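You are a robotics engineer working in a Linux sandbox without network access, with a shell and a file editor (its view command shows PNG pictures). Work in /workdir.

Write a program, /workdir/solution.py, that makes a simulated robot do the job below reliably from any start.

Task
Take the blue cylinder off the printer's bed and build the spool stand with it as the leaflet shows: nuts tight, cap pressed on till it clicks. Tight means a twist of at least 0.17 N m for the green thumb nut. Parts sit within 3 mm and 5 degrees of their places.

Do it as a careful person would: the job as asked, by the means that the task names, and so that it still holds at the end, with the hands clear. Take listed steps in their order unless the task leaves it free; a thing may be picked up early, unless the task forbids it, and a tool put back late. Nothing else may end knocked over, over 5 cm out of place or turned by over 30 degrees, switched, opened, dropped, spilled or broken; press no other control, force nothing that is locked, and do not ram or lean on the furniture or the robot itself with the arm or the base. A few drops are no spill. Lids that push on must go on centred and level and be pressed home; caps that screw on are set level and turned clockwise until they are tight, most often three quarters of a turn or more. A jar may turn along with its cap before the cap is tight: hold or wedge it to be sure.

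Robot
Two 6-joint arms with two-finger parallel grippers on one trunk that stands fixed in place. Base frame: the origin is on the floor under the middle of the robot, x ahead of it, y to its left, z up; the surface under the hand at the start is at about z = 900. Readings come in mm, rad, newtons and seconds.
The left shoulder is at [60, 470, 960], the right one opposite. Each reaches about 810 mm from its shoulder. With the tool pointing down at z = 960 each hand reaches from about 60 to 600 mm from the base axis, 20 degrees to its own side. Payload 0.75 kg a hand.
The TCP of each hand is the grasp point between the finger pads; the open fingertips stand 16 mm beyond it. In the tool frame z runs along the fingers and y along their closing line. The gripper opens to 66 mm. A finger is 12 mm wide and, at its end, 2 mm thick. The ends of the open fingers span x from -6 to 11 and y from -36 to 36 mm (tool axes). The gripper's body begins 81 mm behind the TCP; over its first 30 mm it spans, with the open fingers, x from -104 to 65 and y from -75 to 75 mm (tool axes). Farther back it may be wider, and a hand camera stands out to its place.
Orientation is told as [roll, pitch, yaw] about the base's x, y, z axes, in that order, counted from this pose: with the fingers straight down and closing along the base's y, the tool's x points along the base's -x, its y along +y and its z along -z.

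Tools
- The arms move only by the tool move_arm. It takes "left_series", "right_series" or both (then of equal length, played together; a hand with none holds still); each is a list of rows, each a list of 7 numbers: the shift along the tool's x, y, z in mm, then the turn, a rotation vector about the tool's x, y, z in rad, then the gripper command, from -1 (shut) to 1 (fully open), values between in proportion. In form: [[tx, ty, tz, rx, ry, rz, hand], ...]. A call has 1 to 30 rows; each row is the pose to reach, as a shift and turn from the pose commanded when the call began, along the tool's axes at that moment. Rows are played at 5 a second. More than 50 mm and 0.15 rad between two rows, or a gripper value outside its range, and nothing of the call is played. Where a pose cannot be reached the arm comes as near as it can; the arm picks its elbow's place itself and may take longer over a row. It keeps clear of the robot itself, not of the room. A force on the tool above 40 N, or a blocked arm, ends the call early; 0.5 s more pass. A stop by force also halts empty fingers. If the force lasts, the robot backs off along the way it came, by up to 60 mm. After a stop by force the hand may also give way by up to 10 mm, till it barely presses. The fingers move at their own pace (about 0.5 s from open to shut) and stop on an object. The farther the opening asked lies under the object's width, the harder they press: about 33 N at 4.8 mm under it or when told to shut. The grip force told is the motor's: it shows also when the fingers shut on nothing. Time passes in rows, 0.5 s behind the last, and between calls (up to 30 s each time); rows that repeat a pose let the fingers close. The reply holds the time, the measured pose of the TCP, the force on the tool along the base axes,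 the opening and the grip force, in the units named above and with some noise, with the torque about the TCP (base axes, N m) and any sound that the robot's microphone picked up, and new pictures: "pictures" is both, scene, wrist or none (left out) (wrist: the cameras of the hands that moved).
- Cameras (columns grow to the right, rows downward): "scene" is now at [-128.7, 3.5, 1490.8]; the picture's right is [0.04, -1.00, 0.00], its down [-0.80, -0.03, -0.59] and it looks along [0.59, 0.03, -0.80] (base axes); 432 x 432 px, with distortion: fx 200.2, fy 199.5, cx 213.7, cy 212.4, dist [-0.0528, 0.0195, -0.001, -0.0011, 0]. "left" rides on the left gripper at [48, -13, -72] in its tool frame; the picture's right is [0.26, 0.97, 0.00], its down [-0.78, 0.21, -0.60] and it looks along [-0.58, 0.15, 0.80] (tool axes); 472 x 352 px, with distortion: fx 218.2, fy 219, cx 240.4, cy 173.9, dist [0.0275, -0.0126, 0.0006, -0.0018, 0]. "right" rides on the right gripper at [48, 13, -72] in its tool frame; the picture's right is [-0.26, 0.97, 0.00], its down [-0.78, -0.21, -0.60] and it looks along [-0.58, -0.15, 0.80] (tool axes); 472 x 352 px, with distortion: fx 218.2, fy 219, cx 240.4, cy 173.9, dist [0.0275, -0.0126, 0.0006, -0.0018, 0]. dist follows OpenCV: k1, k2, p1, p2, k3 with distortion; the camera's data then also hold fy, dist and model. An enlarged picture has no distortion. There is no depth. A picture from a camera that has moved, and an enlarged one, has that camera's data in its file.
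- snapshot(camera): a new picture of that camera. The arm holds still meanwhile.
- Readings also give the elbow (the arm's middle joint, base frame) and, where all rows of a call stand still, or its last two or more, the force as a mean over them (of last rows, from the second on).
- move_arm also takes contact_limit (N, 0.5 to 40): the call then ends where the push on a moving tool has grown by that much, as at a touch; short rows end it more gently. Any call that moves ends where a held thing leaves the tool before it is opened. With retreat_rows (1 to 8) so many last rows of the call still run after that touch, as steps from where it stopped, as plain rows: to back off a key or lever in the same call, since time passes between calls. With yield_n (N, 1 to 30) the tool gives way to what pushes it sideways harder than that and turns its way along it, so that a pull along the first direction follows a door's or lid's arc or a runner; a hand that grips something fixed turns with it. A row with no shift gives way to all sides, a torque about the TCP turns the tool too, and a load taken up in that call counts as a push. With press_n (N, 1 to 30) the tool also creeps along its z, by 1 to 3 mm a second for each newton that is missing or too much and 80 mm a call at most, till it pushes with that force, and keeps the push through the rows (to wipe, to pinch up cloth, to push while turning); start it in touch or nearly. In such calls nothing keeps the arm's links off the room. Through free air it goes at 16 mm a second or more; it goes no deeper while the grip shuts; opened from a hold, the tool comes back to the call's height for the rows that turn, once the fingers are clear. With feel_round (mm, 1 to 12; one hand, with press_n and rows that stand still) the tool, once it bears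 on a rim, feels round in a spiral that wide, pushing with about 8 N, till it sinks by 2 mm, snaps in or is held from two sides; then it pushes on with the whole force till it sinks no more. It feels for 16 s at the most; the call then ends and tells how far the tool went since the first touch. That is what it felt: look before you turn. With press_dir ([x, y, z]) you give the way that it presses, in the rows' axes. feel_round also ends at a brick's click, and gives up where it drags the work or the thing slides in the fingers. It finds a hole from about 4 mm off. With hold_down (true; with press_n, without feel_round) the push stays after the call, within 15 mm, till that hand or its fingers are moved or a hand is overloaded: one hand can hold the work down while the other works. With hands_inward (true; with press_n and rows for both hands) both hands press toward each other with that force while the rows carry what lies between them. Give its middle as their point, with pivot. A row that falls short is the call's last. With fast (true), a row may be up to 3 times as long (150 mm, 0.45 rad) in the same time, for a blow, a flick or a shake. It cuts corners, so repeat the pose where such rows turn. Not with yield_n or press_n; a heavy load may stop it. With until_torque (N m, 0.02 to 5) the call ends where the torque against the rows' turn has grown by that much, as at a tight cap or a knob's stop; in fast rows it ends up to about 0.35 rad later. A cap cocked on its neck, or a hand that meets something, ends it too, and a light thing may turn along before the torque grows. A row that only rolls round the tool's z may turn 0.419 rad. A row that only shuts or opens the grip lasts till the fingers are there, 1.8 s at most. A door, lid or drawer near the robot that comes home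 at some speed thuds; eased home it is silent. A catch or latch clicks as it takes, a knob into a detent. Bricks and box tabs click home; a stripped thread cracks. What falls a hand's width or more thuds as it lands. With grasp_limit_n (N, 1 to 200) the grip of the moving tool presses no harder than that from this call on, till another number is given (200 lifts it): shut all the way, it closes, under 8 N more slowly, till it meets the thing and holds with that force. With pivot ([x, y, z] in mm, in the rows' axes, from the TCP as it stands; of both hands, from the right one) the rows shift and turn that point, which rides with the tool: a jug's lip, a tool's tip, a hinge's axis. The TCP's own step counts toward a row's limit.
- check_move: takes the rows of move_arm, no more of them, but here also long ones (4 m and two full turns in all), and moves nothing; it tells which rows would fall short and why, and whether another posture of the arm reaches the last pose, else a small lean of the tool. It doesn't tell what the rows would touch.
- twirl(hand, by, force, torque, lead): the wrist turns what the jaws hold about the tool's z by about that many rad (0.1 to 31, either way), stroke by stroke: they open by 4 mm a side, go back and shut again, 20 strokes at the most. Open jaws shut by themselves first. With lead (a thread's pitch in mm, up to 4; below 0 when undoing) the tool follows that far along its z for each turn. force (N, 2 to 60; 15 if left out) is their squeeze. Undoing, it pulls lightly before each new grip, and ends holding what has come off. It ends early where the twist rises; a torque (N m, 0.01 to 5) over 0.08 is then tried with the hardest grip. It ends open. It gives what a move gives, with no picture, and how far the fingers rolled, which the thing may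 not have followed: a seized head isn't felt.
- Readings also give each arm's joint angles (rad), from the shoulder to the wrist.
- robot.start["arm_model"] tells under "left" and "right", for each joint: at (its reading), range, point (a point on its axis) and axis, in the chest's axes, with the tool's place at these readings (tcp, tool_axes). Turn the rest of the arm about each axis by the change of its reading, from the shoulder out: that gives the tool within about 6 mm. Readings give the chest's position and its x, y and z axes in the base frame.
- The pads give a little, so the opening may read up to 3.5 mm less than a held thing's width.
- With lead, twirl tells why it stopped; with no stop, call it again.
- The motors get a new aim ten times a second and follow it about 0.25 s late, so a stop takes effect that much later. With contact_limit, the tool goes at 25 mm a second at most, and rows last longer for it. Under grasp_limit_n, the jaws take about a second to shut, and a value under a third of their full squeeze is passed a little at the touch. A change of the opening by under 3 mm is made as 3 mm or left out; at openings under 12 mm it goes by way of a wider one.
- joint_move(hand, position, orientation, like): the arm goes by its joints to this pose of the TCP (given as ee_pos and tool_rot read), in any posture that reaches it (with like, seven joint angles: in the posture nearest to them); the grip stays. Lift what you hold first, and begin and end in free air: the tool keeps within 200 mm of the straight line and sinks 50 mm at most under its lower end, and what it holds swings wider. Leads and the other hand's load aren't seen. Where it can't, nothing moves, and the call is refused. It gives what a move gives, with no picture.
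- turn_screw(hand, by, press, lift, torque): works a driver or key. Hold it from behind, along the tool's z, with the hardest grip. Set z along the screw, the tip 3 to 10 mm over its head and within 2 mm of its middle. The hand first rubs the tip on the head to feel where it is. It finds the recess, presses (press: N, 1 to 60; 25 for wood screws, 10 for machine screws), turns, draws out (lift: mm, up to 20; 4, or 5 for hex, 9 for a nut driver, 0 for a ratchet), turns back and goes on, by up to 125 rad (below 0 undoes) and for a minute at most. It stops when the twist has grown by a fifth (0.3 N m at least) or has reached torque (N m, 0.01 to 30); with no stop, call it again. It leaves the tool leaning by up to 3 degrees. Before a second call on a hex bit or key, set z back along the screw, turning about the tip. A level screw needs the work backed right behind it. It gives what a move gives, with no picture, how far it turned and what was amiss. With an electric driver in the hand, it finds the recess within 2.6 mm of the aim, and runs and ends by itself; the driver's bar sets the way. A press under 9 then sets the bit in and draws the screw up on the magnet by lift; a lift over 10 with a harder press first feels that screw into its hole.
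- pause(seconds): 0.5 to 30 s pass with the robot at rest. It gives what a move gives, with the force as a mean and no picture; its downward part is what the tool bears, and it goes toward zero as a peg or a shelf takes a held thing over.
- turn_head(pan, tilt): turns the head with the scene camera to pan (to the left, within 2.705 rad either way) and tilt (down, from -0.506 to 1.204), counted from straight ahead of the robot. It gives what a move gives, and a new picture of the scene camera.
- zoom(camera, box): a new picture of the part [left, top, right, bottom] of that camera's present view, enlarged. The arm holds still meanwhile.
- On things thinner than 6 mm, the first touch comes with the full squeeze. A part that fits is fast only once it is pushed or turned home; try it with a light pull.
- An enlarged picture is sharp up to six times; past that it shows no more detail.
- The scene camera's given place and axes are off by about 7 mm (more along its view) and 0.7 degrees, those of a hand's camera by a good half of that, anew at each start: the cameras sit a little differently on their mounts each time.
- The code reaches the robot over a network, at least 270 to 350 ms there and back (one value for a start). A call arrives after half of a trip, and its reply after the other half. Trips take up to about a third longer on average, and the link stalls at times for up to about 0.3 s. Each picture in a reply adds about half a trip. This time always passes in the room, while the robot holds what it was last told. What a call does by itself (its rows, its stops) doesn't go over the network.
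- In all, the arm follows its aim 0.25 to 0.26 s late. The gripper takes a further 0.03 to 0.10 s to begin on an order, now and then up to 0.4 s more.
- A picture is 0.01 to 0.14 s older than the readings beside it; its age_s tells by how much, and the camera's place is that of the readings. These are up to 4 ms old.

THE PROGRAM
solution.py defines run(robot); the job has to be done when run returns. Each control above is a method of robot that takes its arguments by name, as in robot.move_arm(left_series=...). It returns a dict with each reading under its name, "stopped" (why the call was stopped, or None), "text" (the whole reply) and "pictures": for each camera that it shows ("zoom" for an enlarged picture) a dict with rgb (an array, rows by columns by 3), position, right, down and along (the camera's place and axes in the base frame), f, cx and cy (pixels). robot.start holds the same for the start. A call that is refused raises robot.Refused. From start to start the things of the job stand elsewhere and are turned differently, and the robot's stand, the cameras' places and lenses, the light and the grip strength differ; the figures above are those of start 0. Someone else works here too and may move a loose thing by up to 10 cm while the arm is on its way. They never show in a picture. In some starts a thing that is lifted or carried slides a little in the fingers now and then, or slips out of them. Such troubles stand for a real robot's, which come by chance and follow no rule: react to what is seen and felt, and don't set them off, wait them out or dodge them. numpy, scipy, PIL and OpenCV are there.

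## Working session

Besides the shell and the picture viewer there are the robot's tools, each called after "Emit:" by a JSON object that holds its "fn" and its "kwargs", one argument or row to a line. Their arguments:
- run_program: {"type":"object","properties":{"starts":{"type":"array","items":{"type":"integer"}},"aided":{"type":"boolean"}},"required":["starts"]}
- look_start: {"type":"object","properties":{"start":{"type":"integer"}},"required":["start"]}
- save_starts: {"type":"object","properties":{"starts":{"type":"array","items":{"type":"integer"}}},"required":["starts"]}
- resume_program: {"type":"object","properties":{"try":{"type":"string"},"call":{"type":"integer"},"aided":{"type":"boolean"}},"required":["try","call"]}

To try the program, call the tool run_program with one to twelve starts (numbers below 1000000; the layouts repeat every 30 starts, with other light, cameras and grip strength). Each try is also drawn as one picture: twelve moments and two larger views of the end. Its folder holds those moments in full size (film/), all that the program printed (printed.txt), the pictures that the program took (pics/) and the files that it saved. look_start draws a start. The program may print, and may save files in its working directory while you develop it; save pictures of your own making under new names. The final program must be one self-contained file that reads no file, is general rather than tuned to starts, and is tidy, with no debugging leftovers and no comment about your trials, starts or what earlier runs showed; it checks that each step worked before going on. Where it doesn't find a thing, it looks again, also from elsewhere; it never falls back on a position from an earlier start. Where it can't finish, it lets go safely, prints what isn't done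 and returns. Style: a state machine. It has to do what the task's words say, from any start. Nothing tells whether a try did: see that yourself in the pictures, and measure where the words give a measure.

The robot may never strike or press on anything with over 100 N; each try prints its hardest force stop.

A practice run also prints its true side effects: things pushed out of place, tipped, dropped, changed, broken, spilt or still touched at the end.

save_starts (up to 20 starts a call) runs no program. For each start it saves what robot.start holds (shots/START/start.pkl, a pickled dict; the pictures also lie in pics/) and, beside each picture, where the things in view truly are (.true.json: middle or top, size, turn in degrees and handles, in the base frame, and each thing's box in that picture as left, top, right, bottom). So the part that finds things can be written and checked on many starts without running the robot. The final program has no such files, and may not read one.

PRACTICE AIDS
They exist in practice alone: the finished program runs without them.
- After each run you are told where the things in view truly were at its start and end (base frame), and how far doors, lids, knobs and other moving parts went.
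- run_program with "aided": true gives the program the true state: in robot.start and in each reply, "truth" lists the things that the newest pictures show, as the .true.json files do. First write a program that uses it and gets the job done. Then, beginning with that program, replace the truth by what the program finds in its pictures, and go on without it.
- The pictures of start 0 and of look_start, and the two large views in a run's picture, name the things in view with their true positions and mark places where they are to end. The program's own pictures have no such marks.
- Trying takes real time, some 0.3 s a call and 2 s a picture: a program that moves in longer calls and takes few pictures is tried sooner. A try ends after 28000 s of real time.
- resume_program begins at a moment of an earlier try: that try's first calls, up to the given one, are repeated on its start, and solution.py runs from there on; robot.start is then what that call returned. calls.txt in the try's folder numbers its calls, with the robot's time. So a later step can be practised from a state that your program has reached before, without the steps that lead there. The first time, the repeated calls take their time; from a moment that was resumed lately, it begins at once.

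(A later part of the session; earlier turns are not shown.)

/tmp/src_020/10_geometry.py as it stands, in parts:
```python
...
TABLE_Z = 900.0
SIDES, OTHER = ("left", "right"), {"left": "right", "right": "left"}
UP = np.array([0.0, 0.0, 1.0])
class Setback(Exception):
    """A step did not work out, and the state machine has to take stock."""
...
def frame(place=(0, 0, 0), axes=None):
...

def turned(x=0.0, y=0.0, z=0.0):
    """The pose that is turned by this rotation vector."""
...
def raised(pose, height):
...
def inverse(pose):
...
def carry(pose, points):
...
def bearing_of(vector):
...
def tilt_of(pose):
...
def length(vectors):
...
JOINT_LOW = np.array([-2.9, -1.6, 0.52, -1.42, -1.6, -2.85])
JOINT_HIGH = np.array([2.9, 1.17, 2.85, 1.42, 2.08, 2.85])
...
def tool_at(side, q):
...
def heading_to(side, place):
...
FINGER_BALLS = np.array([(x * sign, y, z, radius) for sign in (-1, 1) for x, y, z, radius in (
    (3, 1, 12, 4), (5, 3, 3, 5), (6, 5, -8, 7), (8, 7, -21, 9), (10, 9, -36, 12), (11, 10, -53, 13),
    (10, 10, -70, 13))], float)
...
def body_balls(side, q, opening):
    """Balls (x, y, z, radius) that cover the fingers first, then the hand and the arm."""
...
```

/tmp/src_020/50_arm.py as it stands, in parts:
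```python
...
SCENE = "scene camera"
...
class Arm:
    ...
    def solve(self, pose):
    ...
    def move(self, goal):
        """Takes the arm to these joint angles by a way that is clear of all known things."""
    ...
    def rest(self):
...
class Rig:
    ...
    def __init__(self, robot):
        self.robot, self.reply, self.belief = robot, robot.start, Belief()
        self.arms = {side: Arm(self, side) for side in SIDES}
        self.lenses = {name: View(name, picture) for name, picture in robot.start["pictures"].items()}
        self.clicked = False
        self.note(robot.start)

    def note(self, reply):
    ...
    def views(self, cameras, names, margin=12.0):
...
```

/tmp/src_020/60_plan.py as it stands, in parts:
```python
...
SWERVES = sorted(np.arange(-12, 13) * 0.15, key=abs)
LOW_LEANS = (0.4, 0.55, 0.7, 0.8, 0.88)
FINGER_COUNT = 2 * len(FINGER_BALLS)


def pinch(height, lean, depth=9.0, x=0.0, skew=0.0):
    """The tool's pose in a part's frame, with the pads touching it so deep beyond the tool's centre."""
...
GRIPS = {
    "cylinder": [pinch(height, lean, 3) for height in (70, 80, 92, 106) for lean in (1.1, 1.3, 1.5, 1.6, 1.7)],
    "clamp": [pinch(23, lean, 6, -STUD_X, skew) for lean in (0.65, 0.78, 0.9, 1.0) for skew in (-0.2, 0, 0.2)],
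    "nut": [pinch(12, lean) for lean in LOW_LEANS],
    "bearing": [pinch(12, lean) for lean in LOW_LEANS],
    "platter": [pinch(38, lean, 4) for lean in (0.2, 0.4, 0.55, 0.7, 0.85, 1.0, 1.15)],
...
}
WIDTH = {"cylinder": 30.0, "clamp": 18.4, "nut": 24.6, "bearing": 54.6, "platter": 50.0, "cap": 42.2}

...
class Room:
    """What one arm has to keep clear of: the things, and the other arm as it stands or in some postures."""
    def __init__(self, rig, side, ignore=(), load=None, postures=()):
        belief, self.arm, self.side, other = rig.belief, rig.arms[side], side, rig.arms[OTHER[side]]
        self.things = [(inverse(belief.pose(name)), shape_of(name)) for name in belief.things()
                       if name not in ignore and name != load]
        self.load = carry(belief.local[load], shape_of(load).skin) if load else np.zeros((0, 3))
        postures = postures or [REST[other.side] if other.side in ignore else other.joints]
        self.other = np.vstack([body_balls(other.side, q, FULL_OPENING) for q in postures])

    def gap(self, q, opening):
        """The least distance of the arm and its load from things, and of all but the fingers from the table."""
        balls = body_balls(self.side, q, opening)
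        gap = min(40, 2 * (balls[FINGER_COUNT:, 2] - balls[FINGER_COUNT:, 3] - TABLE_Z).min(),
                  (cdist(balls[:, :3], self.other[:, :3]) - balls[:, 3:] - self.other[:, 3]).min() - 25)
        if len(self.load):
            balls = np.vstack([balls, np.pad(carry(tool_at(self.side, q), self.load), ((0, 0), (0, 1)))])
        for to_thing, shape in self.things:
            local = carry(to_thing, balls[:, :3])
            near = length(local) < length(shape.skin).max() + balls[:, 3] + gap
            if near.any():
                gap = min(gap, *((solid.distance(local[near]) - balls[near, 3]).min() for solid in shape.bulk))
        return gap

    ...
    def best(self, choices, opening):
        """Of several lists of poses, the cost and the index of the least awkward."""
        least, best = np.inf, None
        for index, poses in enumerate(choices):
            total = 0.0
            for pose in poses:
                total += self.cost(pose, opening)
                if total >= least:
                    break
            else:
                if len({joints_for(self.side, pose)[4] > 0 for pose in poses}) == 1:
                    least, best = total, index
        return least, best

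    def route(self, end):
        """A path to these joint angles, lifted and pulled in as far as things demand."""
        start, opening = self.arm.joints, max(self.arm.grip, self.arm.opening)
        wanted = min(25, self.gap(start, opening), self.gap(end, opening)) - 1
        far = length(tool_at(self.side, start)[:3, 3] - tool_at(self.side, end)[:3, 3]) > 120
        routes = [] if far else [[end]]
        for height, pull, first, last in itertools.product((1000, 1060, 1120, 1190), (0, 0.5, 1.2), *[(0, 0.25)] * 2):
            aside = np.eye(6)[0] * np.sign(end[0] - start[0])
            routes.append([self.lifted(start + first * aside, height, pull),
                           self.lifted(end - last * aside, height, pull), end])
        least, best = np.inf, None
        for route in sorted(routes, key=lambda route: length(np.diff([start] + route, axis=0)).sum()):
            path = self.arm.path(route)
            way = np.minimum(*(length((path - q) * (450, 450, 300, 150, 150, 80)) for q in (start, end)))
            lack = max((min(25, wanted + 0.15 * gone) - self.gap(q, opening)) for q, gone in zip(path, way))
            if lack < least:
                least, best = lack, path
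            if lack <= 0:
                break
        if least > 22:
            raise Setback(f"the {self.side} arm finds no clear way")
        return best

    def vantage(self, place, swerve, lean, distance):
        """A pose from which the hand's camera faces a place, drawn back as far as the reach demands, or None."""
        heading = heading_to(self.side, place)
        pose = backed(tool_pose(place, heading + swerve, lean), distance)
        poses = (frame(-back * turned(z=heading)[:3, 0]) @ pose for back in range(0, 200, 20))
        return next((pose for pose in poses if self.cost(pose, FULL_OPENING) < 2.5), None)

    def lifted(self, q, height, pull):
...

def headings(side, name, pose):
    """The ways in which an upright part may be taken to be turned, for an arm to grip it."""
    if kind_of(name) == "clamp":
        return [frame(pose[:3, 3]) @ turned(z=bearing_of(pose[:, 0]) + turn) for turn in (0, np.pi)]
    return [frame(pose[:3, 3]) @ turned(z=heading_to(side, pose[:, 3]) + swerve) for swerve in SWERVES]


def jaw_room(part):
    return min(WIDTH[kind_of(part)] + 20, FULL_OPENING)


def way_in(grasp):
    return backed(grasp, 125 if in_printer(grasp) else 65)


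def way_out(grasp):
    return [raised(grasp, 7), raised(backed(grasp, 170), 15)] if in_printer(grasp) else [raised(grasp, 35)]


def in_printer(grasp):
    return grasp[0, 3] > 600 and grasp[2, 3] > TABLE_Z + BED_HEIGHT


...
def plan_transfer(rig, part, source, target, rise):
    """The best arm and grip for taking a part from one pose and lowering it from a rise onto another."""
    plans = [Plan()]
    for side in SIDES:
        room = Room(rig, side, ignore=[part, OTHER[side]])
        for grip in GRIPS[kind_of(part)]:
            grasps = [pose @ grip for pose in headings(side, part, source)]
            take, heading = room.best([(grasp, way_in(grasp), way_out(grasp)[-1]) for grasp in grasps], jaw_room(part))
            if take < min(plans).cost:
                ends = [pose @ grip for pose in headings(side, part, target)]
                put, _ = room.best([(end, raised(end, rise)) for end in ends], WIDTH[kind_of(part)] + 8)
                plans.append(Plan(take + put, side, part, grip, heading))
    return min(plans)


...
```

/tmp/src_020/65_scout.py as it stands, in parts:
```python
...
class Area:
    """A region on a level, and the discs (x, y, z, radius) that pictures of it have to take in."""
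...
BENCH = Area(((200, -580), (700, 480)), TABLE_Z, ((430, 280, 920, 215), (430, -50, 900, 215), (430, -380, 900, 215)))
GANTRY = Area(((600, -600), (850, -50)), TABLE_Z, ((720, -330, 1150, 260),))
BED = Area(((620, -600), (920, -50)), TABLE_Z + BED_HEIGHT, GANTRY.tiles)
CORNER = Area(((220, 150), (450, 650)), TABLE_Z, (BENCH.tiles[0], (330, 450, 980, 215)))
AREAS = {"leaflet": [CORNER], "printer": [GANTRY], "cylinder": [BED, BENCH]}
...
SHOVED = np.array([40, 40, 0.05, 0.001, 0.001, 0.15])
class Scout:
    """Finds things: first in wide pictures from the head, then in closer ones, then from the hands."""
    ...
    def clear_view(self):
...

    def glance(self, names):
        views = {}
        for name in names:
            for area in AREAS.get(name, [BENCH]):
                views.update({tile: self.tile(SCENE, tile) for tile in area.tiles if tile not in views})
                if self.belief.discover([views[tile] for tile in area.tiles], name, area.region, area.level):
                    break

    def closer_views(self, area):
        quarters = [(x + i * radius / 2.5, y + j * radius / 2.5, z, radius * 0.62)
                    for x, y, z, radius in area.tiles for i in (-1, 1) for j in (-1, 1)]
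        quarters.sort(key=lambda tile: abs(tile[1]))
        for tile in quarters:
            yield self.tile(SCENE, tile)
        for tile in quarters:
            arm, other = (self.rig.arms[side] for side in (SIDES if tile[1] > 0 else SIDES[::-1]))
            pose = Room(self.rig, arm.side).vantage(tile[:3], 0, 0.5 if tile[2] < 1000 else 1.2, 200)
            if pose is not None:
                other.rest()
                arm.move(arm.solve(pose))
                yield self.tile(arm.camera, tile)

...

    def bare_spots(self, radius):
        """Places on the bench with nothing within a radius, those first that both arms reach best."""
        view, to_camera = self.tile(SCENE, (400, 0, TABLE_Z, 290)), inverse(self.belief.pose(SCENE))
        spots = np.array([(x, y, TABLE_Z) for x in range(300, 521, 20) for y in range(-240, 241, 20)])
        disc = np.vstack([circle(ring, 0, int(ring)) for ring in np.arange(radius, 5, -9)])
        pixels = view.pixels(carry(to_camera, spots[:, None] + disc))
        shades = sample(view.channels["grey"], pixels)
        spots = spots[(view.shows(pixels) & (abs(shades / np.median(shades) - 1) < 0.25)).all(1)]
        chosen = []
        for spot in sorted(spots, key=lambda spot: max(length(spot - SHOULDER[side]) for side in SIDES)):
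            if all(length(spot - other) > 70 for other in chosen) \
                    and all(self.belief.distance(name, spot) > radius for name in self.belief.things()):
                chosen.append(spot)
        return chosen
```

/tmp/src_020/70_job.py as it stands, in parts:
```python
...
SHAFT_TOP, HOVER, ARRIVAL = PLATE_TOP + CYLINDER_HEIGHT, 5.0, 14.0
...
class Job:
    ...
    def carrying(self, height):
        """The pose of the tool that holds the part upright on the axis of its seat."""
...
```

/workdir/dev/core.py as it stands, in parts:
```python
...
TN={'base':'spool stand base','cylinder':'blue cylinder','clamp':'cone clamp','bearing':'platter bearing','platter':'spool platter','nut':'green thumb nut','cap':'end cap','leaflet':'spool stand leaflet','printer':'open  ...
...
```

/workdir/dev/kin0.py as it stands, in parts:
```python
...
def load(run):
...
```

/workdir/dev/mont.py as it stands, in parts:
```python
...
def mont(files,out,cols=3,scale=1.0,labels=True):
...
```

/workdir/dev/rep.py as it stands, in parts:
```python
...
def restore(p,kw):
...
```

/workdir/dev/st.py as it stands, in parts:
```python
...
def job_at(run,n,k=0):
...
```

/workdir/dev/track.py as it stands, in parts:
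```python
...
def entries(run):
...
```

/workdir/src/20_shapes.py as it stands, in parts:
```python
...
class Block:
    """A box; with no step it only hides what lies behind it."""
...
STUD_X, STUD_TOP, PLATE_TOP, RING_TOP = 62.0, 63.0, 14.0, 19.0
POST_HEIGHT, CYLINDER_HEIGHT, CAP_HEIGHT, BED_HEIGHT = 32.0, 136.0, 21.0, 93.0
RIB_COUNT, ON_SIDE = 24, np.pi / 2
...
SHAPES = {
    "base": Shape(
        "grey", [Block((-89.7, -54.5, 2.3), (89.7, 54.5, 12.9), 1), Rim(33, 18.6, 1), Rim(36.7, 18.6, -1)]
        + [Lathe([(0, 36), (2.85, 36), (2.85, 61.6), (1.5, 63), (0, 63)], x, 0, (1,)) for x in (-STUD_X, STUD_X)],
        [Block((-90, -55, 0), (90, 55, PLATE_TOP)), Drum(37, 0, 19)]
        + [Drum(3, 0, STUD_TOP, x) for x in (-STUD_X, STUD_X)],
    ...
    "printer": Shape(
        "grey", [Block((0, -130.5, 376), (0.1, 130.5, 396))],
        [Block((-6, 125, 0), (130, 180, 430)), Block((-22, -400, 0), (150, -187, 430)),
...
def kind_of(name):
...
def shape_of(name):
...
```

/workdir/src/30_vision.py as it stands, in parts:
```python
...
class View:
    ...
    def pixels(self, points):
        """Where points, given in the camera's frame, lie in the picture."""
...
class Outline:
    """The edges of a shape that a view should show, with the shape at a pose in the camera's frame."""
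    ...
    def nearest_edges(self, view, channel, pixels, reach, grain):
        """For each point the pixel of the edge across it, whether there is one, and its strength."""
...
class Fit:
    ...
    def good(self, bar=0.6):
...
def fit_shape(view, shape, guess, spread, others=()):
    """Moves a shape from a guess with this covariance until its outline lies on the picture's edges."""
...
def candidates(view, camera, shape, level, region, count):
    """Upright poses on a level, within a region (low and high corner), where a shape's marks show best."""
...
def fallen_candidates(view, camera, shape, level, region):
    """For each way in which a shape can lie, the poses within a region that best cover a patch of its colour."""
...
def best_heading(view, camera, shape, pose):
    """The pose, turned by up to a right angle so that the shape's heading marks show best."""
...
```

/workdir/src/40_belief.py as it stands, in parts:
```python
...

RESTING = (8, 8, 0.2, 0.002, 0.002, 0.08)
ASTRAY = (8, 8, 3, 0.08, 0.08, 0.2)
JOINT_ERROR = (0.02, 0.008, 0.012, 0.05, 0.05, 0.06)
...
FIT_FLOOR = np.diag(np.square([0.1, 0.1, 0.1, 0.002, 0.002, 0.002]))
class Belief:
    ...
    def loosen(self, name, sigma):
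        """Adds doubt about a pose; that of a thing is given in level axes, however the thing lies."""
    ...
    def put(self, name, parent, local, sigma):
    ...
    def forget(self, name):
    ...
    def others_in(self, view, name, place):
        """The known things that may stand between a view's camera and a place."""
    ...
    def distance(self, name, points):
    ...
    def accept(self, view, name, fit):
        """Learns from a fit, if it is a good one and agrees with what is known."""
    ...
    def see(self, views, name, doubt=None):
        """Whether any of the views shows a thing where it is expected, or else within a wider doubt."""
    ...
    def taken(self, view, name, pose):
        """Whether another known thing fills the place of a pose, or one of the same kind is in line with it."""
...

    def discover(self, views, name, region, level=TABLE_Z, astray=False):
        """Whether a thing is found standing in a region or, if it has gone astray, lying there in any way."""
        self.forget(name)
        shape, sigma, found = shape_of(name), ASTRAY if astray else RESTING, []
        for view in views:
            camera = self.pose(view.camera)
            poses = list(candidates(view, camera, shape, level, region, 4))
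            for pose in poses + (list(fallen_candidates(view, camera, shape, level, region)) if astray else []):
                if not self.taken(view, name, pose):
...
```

```bash
cd /workdir && cat > /tmp/sub.py <<'E'
def sub(path, old, new, count=1):
    path='/workdir/src/'+path
    s=open(path).read()
    assert old in s, (path, old[:70])
    open(path,'w').write(s.replace(old,new,count))
def between(path, start, end, new):
    path='/workdir/src/'+path
    s=open(path).read();a=s.index(start);b=s.index(end,a) if end else len(s)
    open(path,'w').write(s[:a]+new+s[b:])
E
cp /tmp/sub.py dev/sub.py; cd dev; python3 - <<'E'
from sub import *
p='40_belief.py'
between(p,'    def discover(',None,'''    def onto_base(self, view, pose):
        """A pose on the bench, moved up along the line of sight where that puts it on the base's plate."""
        sight = self.place(view.camera) - pose[:3, 3]
        higher = frame(sight * PLATE_TOP / sight[2]) @ pose
        on_plate = "base" in self.local and self.distance("base", (*higher[:2, 3], TABLE_Z + PLATE_TOP / 2)) < 0
        return higher if on_plate else pose

    def discover(self, views, name, region, level=TABLE_Z, astray=False):
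        """Whether a thing is found standing in a region or, if it has gone astray, lying there in any way."""
        self.forget(name)
        shape, sigma, found = shape_of(name), ASTRAY if astray else RESTING, []
        for view in views:
            camera = self.pose(view.camera)
            poses = list(candidates(view, camera, shape, level, region, 4))
            if astray:
                poses += fallen_candidates(view, camera, shape, level, region)
                poses = [self.onto_base(view, pose) for pose in poses]
            for pose in poses:
                if not self.taken(view, name, pose):
                    self.put(name, None, pose, sigma * (0.3, 0.3, 1, 1, 1, 0.3))
                    fit = fit_shape(view, shape, inverse(camera) @ pose,
                                    self.spread[self.slot[name], self.slot[name]] + 100 * FIT_FLOOR,
                                    self.others_in(view, name, pose[:3, 3]))
                    if fit.good() and fit.share > 0.4:
                        found.append((fit.quality * (fit.share * min(fit.contrast, 15)) ** 0.3, view, pose, fit))
        for _, view, pose, fit in sorted(found, key=lambda entry: -entry[0]):
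            self.put(name, None, pose, sigma * (4, 4, 1, 1, 1, 4))
            if self.accept(view, name, fit):
                return True
        self.forget(name)
        return False


''')
sub(p,'''RESTING = (8, 8, 0.2, 0.002, 0.002, 0.08)
ASTRAY = (8, 8, 3, 0.08, 0.08, 0.2)''','''RESTING = np.array([8, 8, 0.2, 0.002, 0.002, 0.08])
ASTRAY = np.array([8, 8, 2.5, 0.07, 0.07, 0.3])''')

# ---- arm
p='50_arm.py'
sub(p,'''        self.clicked = False
        self.note(robot.start)''','''        self.clicked, self.whim = False, 0.0
        self.note(robot.start)''')

# ---- plan
p='60_plan.py'
sub(p,'''FINGER_COUNT = 2 * len(FINGER_BALLS)
''','''FINGER_COUNT = 2 * len(FINGER_BALLS)
TIPPED, AWKWARD = 0.2, 25.0
CHANCE = np.random.default_rng(0)
''')
sub(p,'''WIDTH = {"cyl''','''ALL_ROUND = [sign * lean for lean in (1.0, 1.15, ON_SIDE, 2.0, 2.45) for sign in (-1, 1)]
RIGHTING_GRIPS = {
    "clamp": [pinch(26, lean, 8, -STUD_X, skew) for lean in (-0.3, 0, 0.25, 0.45, 0.6) for skew in (-0.2, 0, 0.2)],
    "nut": [pinch(9 + 4.5 * np.cos(lean), lean) for lean in ALL_ROUND],
    "cap": [pinch(10.5 + 2 * np.cos(lean), lean, 7) for lean in ALL_ROUND],
}
WIDTH = {"cyl''')
sub(p,'''        belief, self.arm, self.side, other = rig.belief, rig.arms[side], side, rig.arms[OTHER[side]]
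''','''        belief, other = rig.belief, rig.arms[OTHER[side]]
        self.arm, self.side, self.whim = rig.arms[side], side, rig.whim
''')
sub(p,'''        """The least distance of the arm and its load from things, and of all but the fingers from the table."""
        balls = body_balls(self.side, q, opening)
        gap = min(40, 2 * (balls[FINGER_COUNT:, 2] - balls[FINGER_COUNT:, 3] - TABLE_Z).min(),
''','''        """The least distance of the arm and its load from things; the fingers may come near to the table."""
        balls = body_balls(self.side, q, opening)
        heights = balls[:, 2] - balls[:, 3] - TABLE_Z
        gap = min(40, 2 * heights[FINGER_COUNT:].min(), 10 * heights[:FINGER_COUNT].min(),
''')
sub(p,'''        """Of several lists of poses, the cost and the index of the least awkward."""
        least, best = np.inf, None
        for index, poses in enumerate(choices):
            total = 0.0
''','''        """Of several lists of poses, the cost and the index of the least awkward, give or take a whim."""
        least, best = np.inf, None
        for index, poses in enumerate(choices):
            total = self.whim * CHANCE.random()
''')
between(p,'    def route(','    def vantage(','''    def route(self, end):
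        """A path to these joint angles that is lifted, pulled in and bent aside as far as things demand."""
        start, opening = self.arm.joints, max(self.arm.grip, self.arm.opening)
        wanted = min(25, self.gap(start, opening), self.gap(end, opening)) - 1
        least, best = 22, None
        for scatter in np.linspace(0, 0.5, 6):
            for route in self.detours(start, end, scatter):
                path, lack = self.arm.path(route), 0
                way = np.minimum(*(length((path - q) * (450, 450, 300, 150, 150, 80)) for q in (start, end)))
                if all((lack := max(lack, min(25, wanted + 0.15 * gone) - self.gap(q, opening))) < least
                       for q, gone in zip(path, way)):
                    least, best = lack, path
                if least <= 30 * scatter:
                    return best
        if best is None:
            raise Setback(f"the {self.side} arm finds no clear way")
        return best

    def detours(self, start, end, scatter):
        """Lists of corners by which the joints might go to an end, the shortest first."""
        near = length(tool_at(self.side, start)[:3, 3] - tool_at(self.side, end)[:3, 3]) < 120
        routes, aside = [[end]] if near else [], np.eye(6)[0] * np.sign(end[0] - start[0])
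        for height, pull, first, last in itertools.product((1000, 1060, 1120, 1190), (0, 0.5, 1.2), *[(0, 0.25)] * 2):
            corners = [start + first * aside, end - last * aside] + scatter * CHANCE.uniform(-1, 1, (2, 6))
            routes.append([self.lifted(q.clip(JOINT_LOW, JOINT_HIGH), height, pull) for q in corners] + [end])
        return sorted(routes, key=lambda route: length(np.diff([start] + route, axis=0)).sum())

''')
between(p,'def headings(','def jaw_room(','''def headings(side, name, pose):
    """The ways in which a part may be taken to be turned about its own axis, for an arm to grip it."""
    place, tipped = frame(pose[:3, 3]), tilt_of(pose) > TIPPED
    if kind_of(name) == "clamp":
        return [(pose if tipped else place @ turned(z=bearing_of(pose[:, 0]))) @ turned(z=turn) for turn in (0, np.pi)]
    if tipped:
        axis = place @ turned(z=bearing_of(pose[:, 2])) @ turned(y=tilt_of(pose))
        return [axis @ turned(z=turn) for turn in np.radians(np.arange(0, 360, 15))]
    return [place @ turned(z=heading_to(side, pose[:, 3]) + swerve) for swerve in SWERVES]


def grips(part, pose):
    return GRIPS[kind_of(part)] + (RIGHTING_GRIPS.get(kind_of(part), []) if tilt_of(pose) > TIPPED else [])


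''')
between(p,'def way_out(','def in_printer(','''def way_out(grasp):
    if not in_printer(grasp):
        return [raised(grasp, 35)]
    return [raised(grasp, 11), frame(15 * UP - 170 * grasp[:3, 2] * (1, 1, 0)) @ grasp]


''')
sub(p,'for grip in GRIPS[kind_of(part)]:','for grip in grips(part, source):')
E
cat > tsurvey.py <<'E'
from rep import *
from track import entries
for run in sorted(sum((glob.glob(f'/workdir/runs/{a}_start*') for a in sys.argv[1:]),[])):
    V=views(run);ks=sorted(V)[:5];b,_=restore(*V[ks[0]]);vs=[restore(*V[k])[1] for k in ks]
    tr=next(entries(os.path.basename(run)))[3]['truth']
    class R: belief=b
    s=Scout(R);it=iter(vs);s.tile=lambda *a:next(it);t0=time.time()
    names=["leaflet", "printer", "base", "platter", "clamp", "bearing", "cap", "nut a", "nut b","cylinder"];s.glance(names);out=[]
    for n in names:
        ok=n in b.local
        e=[b.place(n)[:2]-t['centre'][:2] for t in tr if t['name']==TN[kind_of(n)]] if ok and n not in('leaflet','printer') else []
        out.append(f"{n[:4]} {round(length(min(e,key=length))) if e else ok}")
    print(os.path.basename(run),round(time.time()-t0),*out)
E
python3 tsurvey.py 019 020
```

```text
019_start0 8 leaf True prin False base 7 plat 10 clam 8 bear 7 cap 9 nut  6 nut  8 cyli 10
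019_start1 9 leaf True prin True base 3 plat 3 clam 3 bear 3 cap 2 nut  3 nut  3 cyli 6
019_start12 11 leaf True prin True base 5 plat 5 clam 5 bear 5 cap 5 nut  5 nut  5 cyli 5
019_start21 11 leaf True prin False base 7 plat 6 clam 11 bear 9 cap 5 nut  7 nut  3 cyli 12
019_start3 10 leaf True prin True base 3 plat 4 clam 4 bear 3 cap 5 nut  3 nut  3 cyli 6
019_start7 9 leaf True prin True base 11 plat 12 clam 11 bear 10 cap 12 nut  10 nut  10 cyli 9
020_start10 9 leaf True prin True base 13 plat 12 clam 16 bear 15 cap 11 nut  15 nut  11 cyli 18
020_start11 9 leaf True prin False base 6 plat 5 clam 6 bear 5 cap 5 nut  6 nut  6 cyli 6
020_start13 10 leaf True prin False base 10 plat 9 clam 11 bear 11 cap 10 nut  10 nut  9 cyli 10
020_start14 10 leaf True prin True base 5 plat 6 clam 4 bear 4 cap 5 nut  5 nut  5 cyli 6
020_start15 11 leaf True prin True base 7 plat 6 clam 8 bear 8 cap 6 nut  8 nut  6 cyli 8
020_start16 10 leaf True prin True base 9 plat 9 clam 8 bear 8 cap 9 nut  8 nut  9 cyli 11
020_start2 10 leaf True prin True base 14 plat 13 clam 15 bear 14 cap 14 nut  15 nut  14 cyli 15
020_start4 11 leaf True prin False base 7 plat 7 clam 8 bear 7 cap 7 nut  7 nut  8 cyli 10
020_start5 11 leaf True prin True base 6 plat 8 clam 7 bear 5 cap 6 nut  8 nut  4 cyli 10
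020_start6 11 leaf True prin True base 11 plat 8 clam 14 bear 13 cap 7 nut  10 nut  8 cyli 14
020_start8 12 leaf True prin True base 5 plat 6 clam 5 bear 6 cap 5 nut  6 nut  6 cyli 7
020_start9 11 leaf True prin True base 7 plat 6 clam 7 bear 7 cap 6 nut  7 nut  7 cyli 5
```

```bash
cd /workdir && grep -c "STATE search cyl" runs/019_start*/trace.txt runs/020_start*/trace.txt | grep -v ":0"; grep -h -A6 "STATE search cyl" runs/020_start11/trace.txt runs/020_start4/trace.txt runs/020_start13/trace.txt| cut -c1-110; grep -h "see s printer" runs/019_start*/trace.txt runs/020_start*/trace.txt | awk '{printf "%s:%s,%s,%s  ",$1,$7,$8,$9}'
```

```text
runs/019_start0/trace.txt:1
runs/019_start21/trace.txt:1
runs/020_start11/trace.txt:1
runs/020_start13/trace.txt:1
runs/020_start4/trace.txt:1
   8    6.9 STATE search cylinder in the ring  real29
   9    6.9   see s printer ok q0.78 s1.00 c39
   9    6.9 STATE choose cylinder in the ring  real36
   9    6.9 STATE calibrate cylinder in the ring  real36
  10   24.5   go l [ 337.3  151.8 1125.1] miss[-0.6 -0.5  1.8] dq[-3 -1 -4  2  2  2] F[ 2 -4  5] Tz0.04 o65.9
  11   24.5   see l base ok q0.83 s0.95 c22 e[-0.9 -2.5  0.5] tilt0/0
  12   29.4   go l [ 431.2  162.  1040.3] miss[-1.4  0.5  3.5] dq[ 0 -8  0  1  4 -2] F[-6  2 -4] Tz0.01 o65.9
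--
   8    6.6 STATE search cylinder in the ring  real42
   9    6.6   see s printer ok q0.97 s1.00 c41
   9    6.6 STATE choose cylinder in the ring  real50
   9    6.6 STATE calibrate cylinder in the ring  real50
  10   24.3   go l [ 338.6  160.1 1125.1] miss[-1.3 -1.  -2.7] dq[-6  6 -2  4  7  0] F[ 1  0 -2] Tz-0.06 o65.9
  11   24.3   see l base ok q0.89 s0.89 c29 e[ 2.  -1.   0.5] tilt0/0
  12   28.9   go l [ 425.7  177.6 1040.3] miss[-2.1 -0.4  3.8] dq[ -4 -11   2   4  -1  -6] F[-3  1 -1] Tz-0.02
--
   8    6.7 STATE search cylinder in the ring  real35
   9    6.7   see s printer ok q1.00 s1.00 c45
   9    6.7 STATE choose cylinder in the ring  real44
   9    6.7 STATE calibrate cylinder in the ring  real44
  10   24.6   go l [ 336.3  120.6 1125.1] miss[-3.4  1.5 -0.8] dq[-4 -7  8  0  6  0] F[-5  6 -6] Tz0.02 o66.0
  11   24.6   see l base ok q0.89 s0.88 c34 e[ -1.6 -10.    0.5] tilt0/0
  12   29.4   go l [ 427.3  127.4 1040.3] miss[-0.4 -0.8  4.1] dq[-3 -7 -3  2 -2 -4] F[-8  4 -4] Tz0.17 o66.0
9:q1.00,s1.00,c36  6:q1.00,s1.00,c39  6:q0.97,s1.00,c40  9:q1.00,s1.00,c55  6:q1.00,s1.00,c50  6:q1.00,s1.00,c52  6:q1.00,s1.00,c40  9:q0.78,s1.00,c39  9:q1.00,s1.00,c45  6:q1.00,s1.00,c53  6:q1.00,s1.00,c49  6:q0.68,s0.97,c40  6:q0.97,s1.00,c65  9:q0.97,s1.00,c41  6:q1.00,s1.00,c57  6:q1.00,s1.00,c57  6:q0.70,s1.00,c43  6:q1.00,s1.00,c47  
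```

```bash
cd /workdir/dev; cat > /tmp/tp.py <<'E'
import sys;sys.path.insert(0,'/workdir/dev')
from rep import *
ims=[]
for r in ('19_0','19_21','20_11','20_13','20_4','20_16'):
    V=views(r);ks=sorted(V)[:5];b,v=restore(*V[ks[2]]);cam=b.pose(v.camera);sh=SHAPES['printer']
    im=v.rgb[...,::-1].copy()
    for pose in candidates(v,cam,sh,TABLE_Z,GANTRY.region,4):
        f=fit_shape(v,sh,inverse(cam)@pose,np.diag((RESTING*(.3,.3,1,1,1,.3))**2)+100*FIT_FLOOR)
        w=cam@f.pose;print(r,pose[:2,3],w[:3,3],round(bearing_of(w[:,0]),3),round(f.quality,2))
        for P,c in((inverse(cam)@pose,(255,0,255)),(f.pose,(255,255,0))):
            for x,y in Outline(v,sh,P,[]).pixels.round().astype(int): im[y,x]=c
    ims.append(cv2.resize(im[:216],None,fx=1.5,fy=1.5))
mont(ims,'/tmp/m.png',2)
E
python3 /tmp/tp.py
```

```text
19_0 [ 706. -292.] [ 706.4 -291.8  900.7] 0.001 0.5
19_0 [ 705. -310.] [ 706.1 -305.9  899.9] -0.007 0.59
19_0 [ 707. -419.] [ 707.8 -420.   901.4] 0.019 0.56
19_0 [ 722. -296.] [ 720.9 -297.2  900.3] 0.006 0.55
19_21 [ 759. -312.] [ 759.5 -311.7  900.7] -0.001 0.5
19_21 [ 775. -318.] [ 773.8 -321.4  900.7] 0.02 0.51
19_21 [ 757. -288.] [ 757.5 -288.1  900.8] 0.006 0.53
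19_21 [ 763. -344.] [ 763.1 -345.1  900.8] 0.007 0.5
20_11 [ 689. -251.] [ 689.1 -250.3  901.4] -0.037 0.58
20_11 [ 705. -250.] [ 704.1 -248.7  899.9] -0.022 0.57
20_11 [ 692. -272.] [ 692.  -273.   900.9] 0.006 0.54
20_11 [ 687. -370.] [ 687.7 -370.9  900.9] 0.023 0.44
20_13 [ 729. -264.] [ 729.5 -263.4  900.5] -0.005 0.5
20_13 [ 738. -395.] [ 737.8 -397.4  901.1] -0.001 0.35
20_13 [ 734. -293.] [ 734.  -296.   901.3] 0.012 0.52
20_13 [ 832. -406.] [ 833.8 -406.5  901.4] 0.012 0.51
20_4 [ 718. -258.] [ 718.6 -257.9  900.6] 0.002 0.5
20_4 [ 712. -408.] [ 713.8 -406.2  900.8] -0.017 0.36
20_4 [ 712. -391.] [ 713.4 -389.7  901.1] -0.027 0.39
20_4 [ 721. -283.] [ 721.1 -286.3  901.5] 0.014 0.51
20_16 [ 702. -233.] [ 703.3 -231.8  901. ] -0.025 0.31
20_16 [ 707. -269.] [ 707.1 -270.9  900.9] 0.002 0.3
20_16 [ 698. -428.] [ 698.4 -428.8  901.4] 0.017 0.67
20_16 [ 706. -448.] [ 705.8 -449.3  900.9] 0.03 0.55
```

View /tmp/m.png

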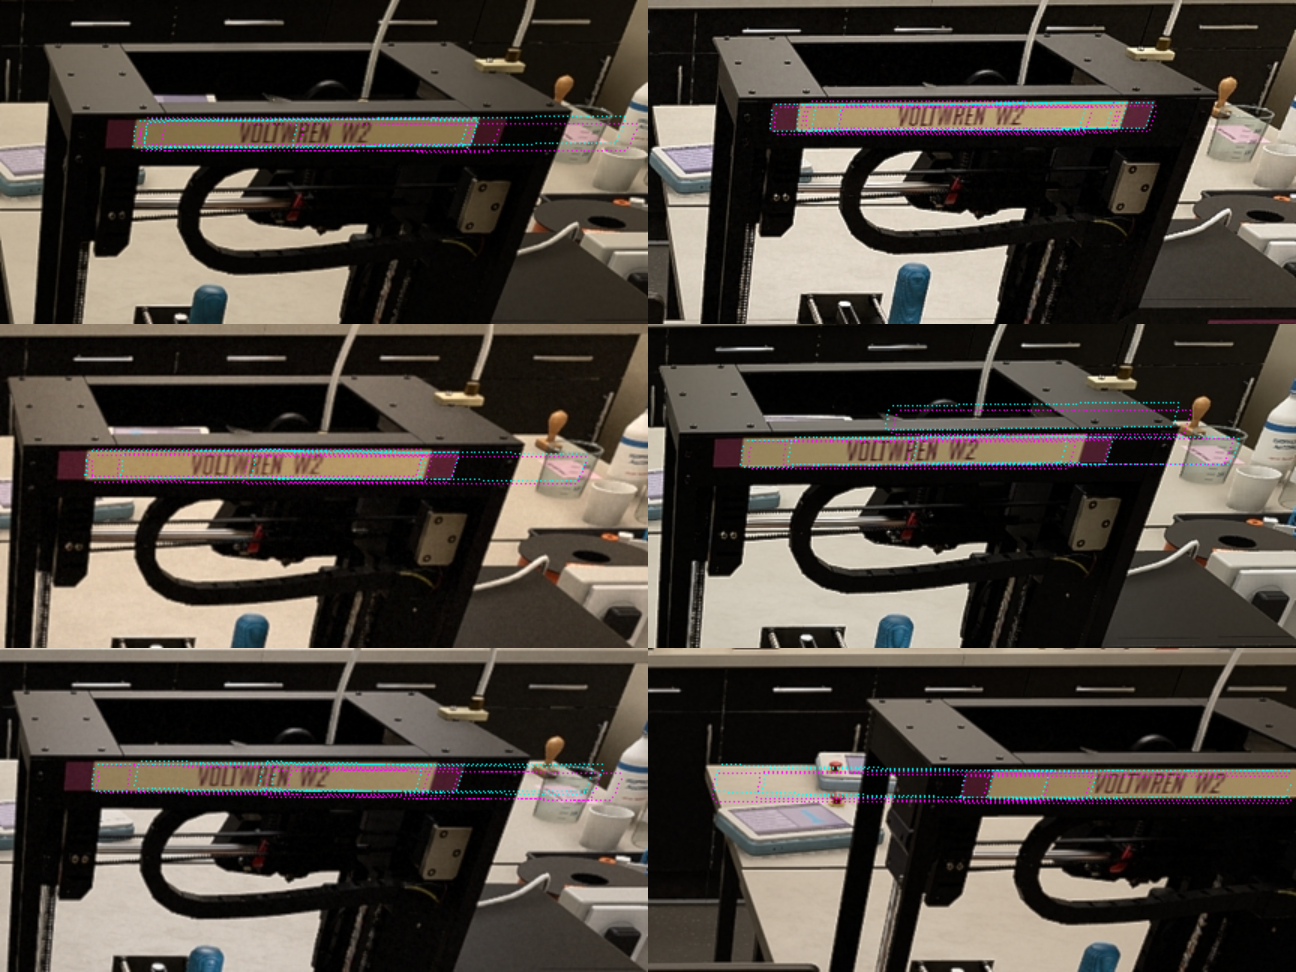

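```bash
cd /workdir/dev; cat > /tmp/tp.py <<'E'
import sys;sys.path.insert(0,'/workdir/dev')
from rep import *
for r in sorted(glob.glob('/workdir/runs/019_s*')+glob.glob('/workdir/runs/020_s*')):
    V=views(r);ks=sorted(V)[:5];b,v=restore(*V[ks[2]]);cam=b.pose(v.camera);sh=SHAPES['printer']
    pose=next(candidates(v,cam,sh,TABLE_Z,GANTRY.region,4))
    f=fit_shape(v,sh,inverse(cam)@pose,np.diag((RESTING*(.3,.3,1,1,1,.3))**2)+100*FIT_FLOOR)
    o=Outline(v,sh,f.pose,[]);e,fo,s=o.nearest_edges(v,'grey',o.pixels,4,.33);m=((e-o.pixels)*o.across).sum(1)
    P=o.points;w=cam@f.pose
    g=[P[:,2]>395.9,P[:,2]<376.1,P[:,1]>130,P[:,1]<-130]
    px=length(np.diff(v.pixels(carry(f.pose,[(0,0,376),(0,0,396)])),axis=0))[0]/20
    print(r[-8:],w[:2,3],round(f.quality,2),[round(float(np.median(m[k&fo])),2) if (k&fo).any() else None for k in g],round(px,2))
E
python3 /tmp/tp.py; python3 - <<'E'
import json
ys=[]
for s in range(30):
    tr=json.load(open(f'/workdir/shots/{s}/pics/000_scene.true.json'))['things']
    ys+=[tuple(t['centre'][:2]) for t in tr if t['name']=='blue cylinder']
print(sorted(ys,key=lambda p:p[1]))
E
```

```text
9_start0 [ 706.4 -291.8] 0.5 [1.22, 0.08, 0.01, None] 0.92
9_start1 [ 679.  -236.4] 1.0 [0.34, 0.31, -0.07, -0.03] 0.93
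_start12 [ 654.1 -287.6] 0.97 [0.08, 0.05, -0.03, None] 0.96
_start21 [ 759.5 -311.7] 0.5 [1.21, 0.04, -0.0, 2.02] 0.88
9_start3 [ 680.6 -400.8] 1.0 [0.3, 0.31, 0.01, 0.08] 0.96
9_start7 [ 707.  -277.4] 1.0 [0.21, 0.21, -0.18, -0.2] 0.92
_start10 [ 665.6 -303.4] 1.0 [0.47, 0.26, 0.0, 0.0] 0.95
_start11 [ 689.1 -250.3] 0.58 [0.68, 0.66, 0.16, 1.97] 0.93
_start13 [ 729.5 -263.4] 0.5 [1.56, 0.04, 0.02, 2.21] 0.9
_start14 [ 666.3 -331.3] 1.0 [0.02, 0.07, -0.16, -0.39] 0.95
_start15 [ 665.  -336.4] 1.0 [0.16, 0.15, -0.03, -0.03] 0.96
_start16 [ 703.3 -231.8] 0.31 [0.35, 0.14, 2.02, None] 0.92
0_start2 [ 658.5 -371.1] 0.97 [-0.18, -0.3, -0.05, None] 0.97
0_start4 [ 718.6 -257.9] 0.5 [1.6, 0.07, 0.05, 2.87] 0.91
0_start5 [ 687.3 -302.3] 1.0 [0.44, 0.41, 0.04, 0.4] 0.94
0_start6 [ 651.  -385.2] 1.0 [-0.01, -0.02, -0.07, -0.06] 0.98
0_start8 [ 710.4 -247.3] 0.5 [1.07, 0.07, 0.0, None] 0.91
0_start9 [ 684.4 -302.3] 1.0 [0.36, 0.28, 0.17, 0.4] 0.93
[(745.0, -480.0), (737.0, -421.0), (720.0, -394.0), (778.0, -386.0), (779.0, -367.0), (696.0, -358.0), (778.0, -358.0), (823.0, -331.0), (751.0, -327.0), (827.0, -318.0), (818.0, -310.0), (792.0, -305.0), (772.0, -298.0), (766.0, -291.0), (693.0, -290.0), (696.0, -283.0), (766.0, -282.0), (748.0, -281.0), (736.0, -276.0), (749.0, -274.0), (800.0, -272.0), (761.0, -267.0), (721.0, -255.0), (727.0, -237.0), (744.0, -233.0), (768.0, -221.0), (784.0, -220.0), (776.0, -209.0), (756.0, -208.0), (757.0, -162.0)]
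```

```bash
cd /workdir/dev; python3 - <<'E'
from sub import *
sub('20_shapes.py','Block((0, -130.5, 376), (0.1, 130.5, 396))','Block((0, -130.7, 375.7), (0.1, 130.7, 396.4))')
p='65_scout.py'
sub(p,'''TABLE_Z, ((720, -330, 1150, 260),))
BED = Area(((620, -600), (920, -50)), TABLE_Z + BED_HEIGHT, GANTRY.tiles)''','''TABLE_Z, ((700, -350, 1280, 330),))
BED = Area(((620, -600), (920, -50)), TABLE_Z + BED_HEIGHT, ((750, -320, 1060, 250),))''')
between(p,'    def glance(','    def closer_views(','''    def glance(self, names):
        """Looks for things that stand as they were laid out."""
        views = {}
        for name in names:
            area = AREAS.get(name, [BENCH])[0]
            views.update({tile: self.tile(SCENE, tile) for tile in area.tiles if tile not in views})
            self.belief.discover([views[tile] for tile in area.tiles], name, area.region, area.level)

''')
between(p,'    def closer_views(','    def bare_spots(','''    def ever_closer(self, area):
        """Lists of views of an area: the whole from the head, then its quarters, then those from the hands."""
        quarters = [(x + i * radius / 2.5, y + j * radius / 2.5, z, radius * 0.62)
                    for x, y, z, radius in area.tiles for i in (-1, 1) for j in (-1, 1)]
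        for tiles in (area.tiles, quarters):
            yield [self.tile(SCENE, tile) for tile in tiles]
        for tile in sorted(quarters, key=lambda tile: tile[1]):
            arm, other = (self.rig.arms[side] for side in (SIDES if tile[1] > 0 else SIDES[::-1]))
            other.rest()
            pose = Room(self.rig, arm.side).vantage(tile[:3], 0, 0.5 if tile[2] < 1000 else 1.2, 200)
            if pose is not None:
                arm.move(arm.solve(pose))
                yield [self.tile(arm.camera, tile)]

    def find(self, name):
        self.clear_view()
        areas = AREAS.get(name, [BENCH])
        for looks in itertools.zip_longest(*map(self.ever_closer, areas), fillvalue=[]):
            for area, views in zip(areas, looks):
                if self.spot(name, views, area.region, area.level):
                    return True
        return False

    def spot(self, name, views, region, level):
        """Looks for a thing in these views; a part may lie in any way, which a close look then has to confirm."""
        views, astray = list(filter(None, views)), kind_of(name) in GRIPS
        if not self.belief.discover(views, name, region, level, astray):
            return False
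        middle = carry(self.belief.pose(name), shape_of(name).middle)[:2]
        return not astray or self.belief.discover(self.rig.views(sorted({view.camera for view in views}), [name], 25),
                                                  name, (middle - 45, middle + 45), level, astray)

    def find_nearby(self, name, cameras):
        """Looks for a thing that has been pushed away from where it stood."""
        place = self.belief.place(name)
        views = list(filter(None, (self.tile(camera, (*place, 170)) for camera in cameras)))
        if name in self.belief.parent.values():
            self.belief.loosen(name, SHOVED)
            if not self.belief.see(views, "cylinder"):
                return False
            camera = self.belief.pose(views[0].camera)
            self.belief.put(name, None, best_heading(views[0], camera, shape_of(name), self.belief.pose(name)), RESTING)
            return self.belief.see(views, name)
        level = BED.level if in_printer(raised(frame(place), 10)) else BENCH.level
        return self.spot(name, views, (place[:2] - 125, place[:2] + 125), level)

''')
E
sed -n '/def bare_spots/,$p' ../src/65_scout.py | head -5; python3 tsurvey.py 019 020 | grep -c False; python3 /tmp/t15.py | head -0; cat > /tmp/t15.py <<'E'
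import sys;sys.path.insert(0,'/workdir/dev')
from st import *
j=job_at('20_15',315,0);arm=j.arm;b=j.belief;step=j.step
j.heading=0
end=arm.solve(j.carrying(step.top+ARRIVAL))
r=Room(j.rig,arm.side,load=arm.held)
for k in range(4):
    t=time.time();p=r.route(end);print(round(time.time()-t,1),[int(r.gap(q,50)) for q in p])
E
python3 /tmp/t15.py
```

```text
    def bare_spots(self, radius):
        """Places on the bench with nothing within a radius, those first that both arms reach best."""
        view, to_camera = self.tile(SCENE, (400, 0, TABLE_Z, 290)), inverse(self.belief.pose(SCENE))
        spots = np.array([(x, y, TABLE_Z) for x in range(300, 521, 20) for y in range(-240, 241, 20)])
        disc = np.vstack([circle(ring, 0, int(ring)) for ring in np.arange(radius, 5, -9)])
0
1.0 [36, 36, 36, 36, 36, 36, 36, 36, 36, 36, 36, 35, 29, 32, 36, 36, 36, 36, 36, 36, 36, 24]
1.4 [36, 27, 19, 22, 36, 36, 36, 36, 36, 36, 36, 36, 36, 36, 36, 36, 36, 36, 36, 36, 36, 36, 36, 24]
1.5 [36, 19, 25, 33, 36, 36, 36, 36, 36, 36, 36, 36, 36, 33, 36, 36, 36, 36, 36, 24]
1.0 [36, 25, 22, 34, 36, 36, 36, 36, 36, 36, 36, 36, 36, 36, 36, 36, 36, 36, 36, 36, 36, 36, 36, 36, 28, 22, 24]Traceback (most recent call last):
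  File "/workdir/dev/tsurvey.py", line 8, in <module>
    names=["leaflet", "printer", "base", "platter", "clamp", "bearing", "cap", "nut a", "nut b","cylinder"];s.glance(names);out=[]
                                                                                                            ~~~~~~~~^^^^^^^
  File "/workdir/src/65_scout.py", line 38, in glance
    views.update({tile: self.tile(SCENE, tile) for tile in area.tiles if tile not in views})
                        ~~~~~~~~~^^^^^^^^^^^^^
  File "/workdir/dev/tsurvey.py", line 7, in <lambda>
    s=Scout(R);it=iter(vs);s.tile=lambda *a:next(it);t0=time.time()
                                            ~~~~^^^^
StopIteration
Exception ignored on flushing sys.stdout:
BrokenPipeError: [Errno 32] Broken pipe
```

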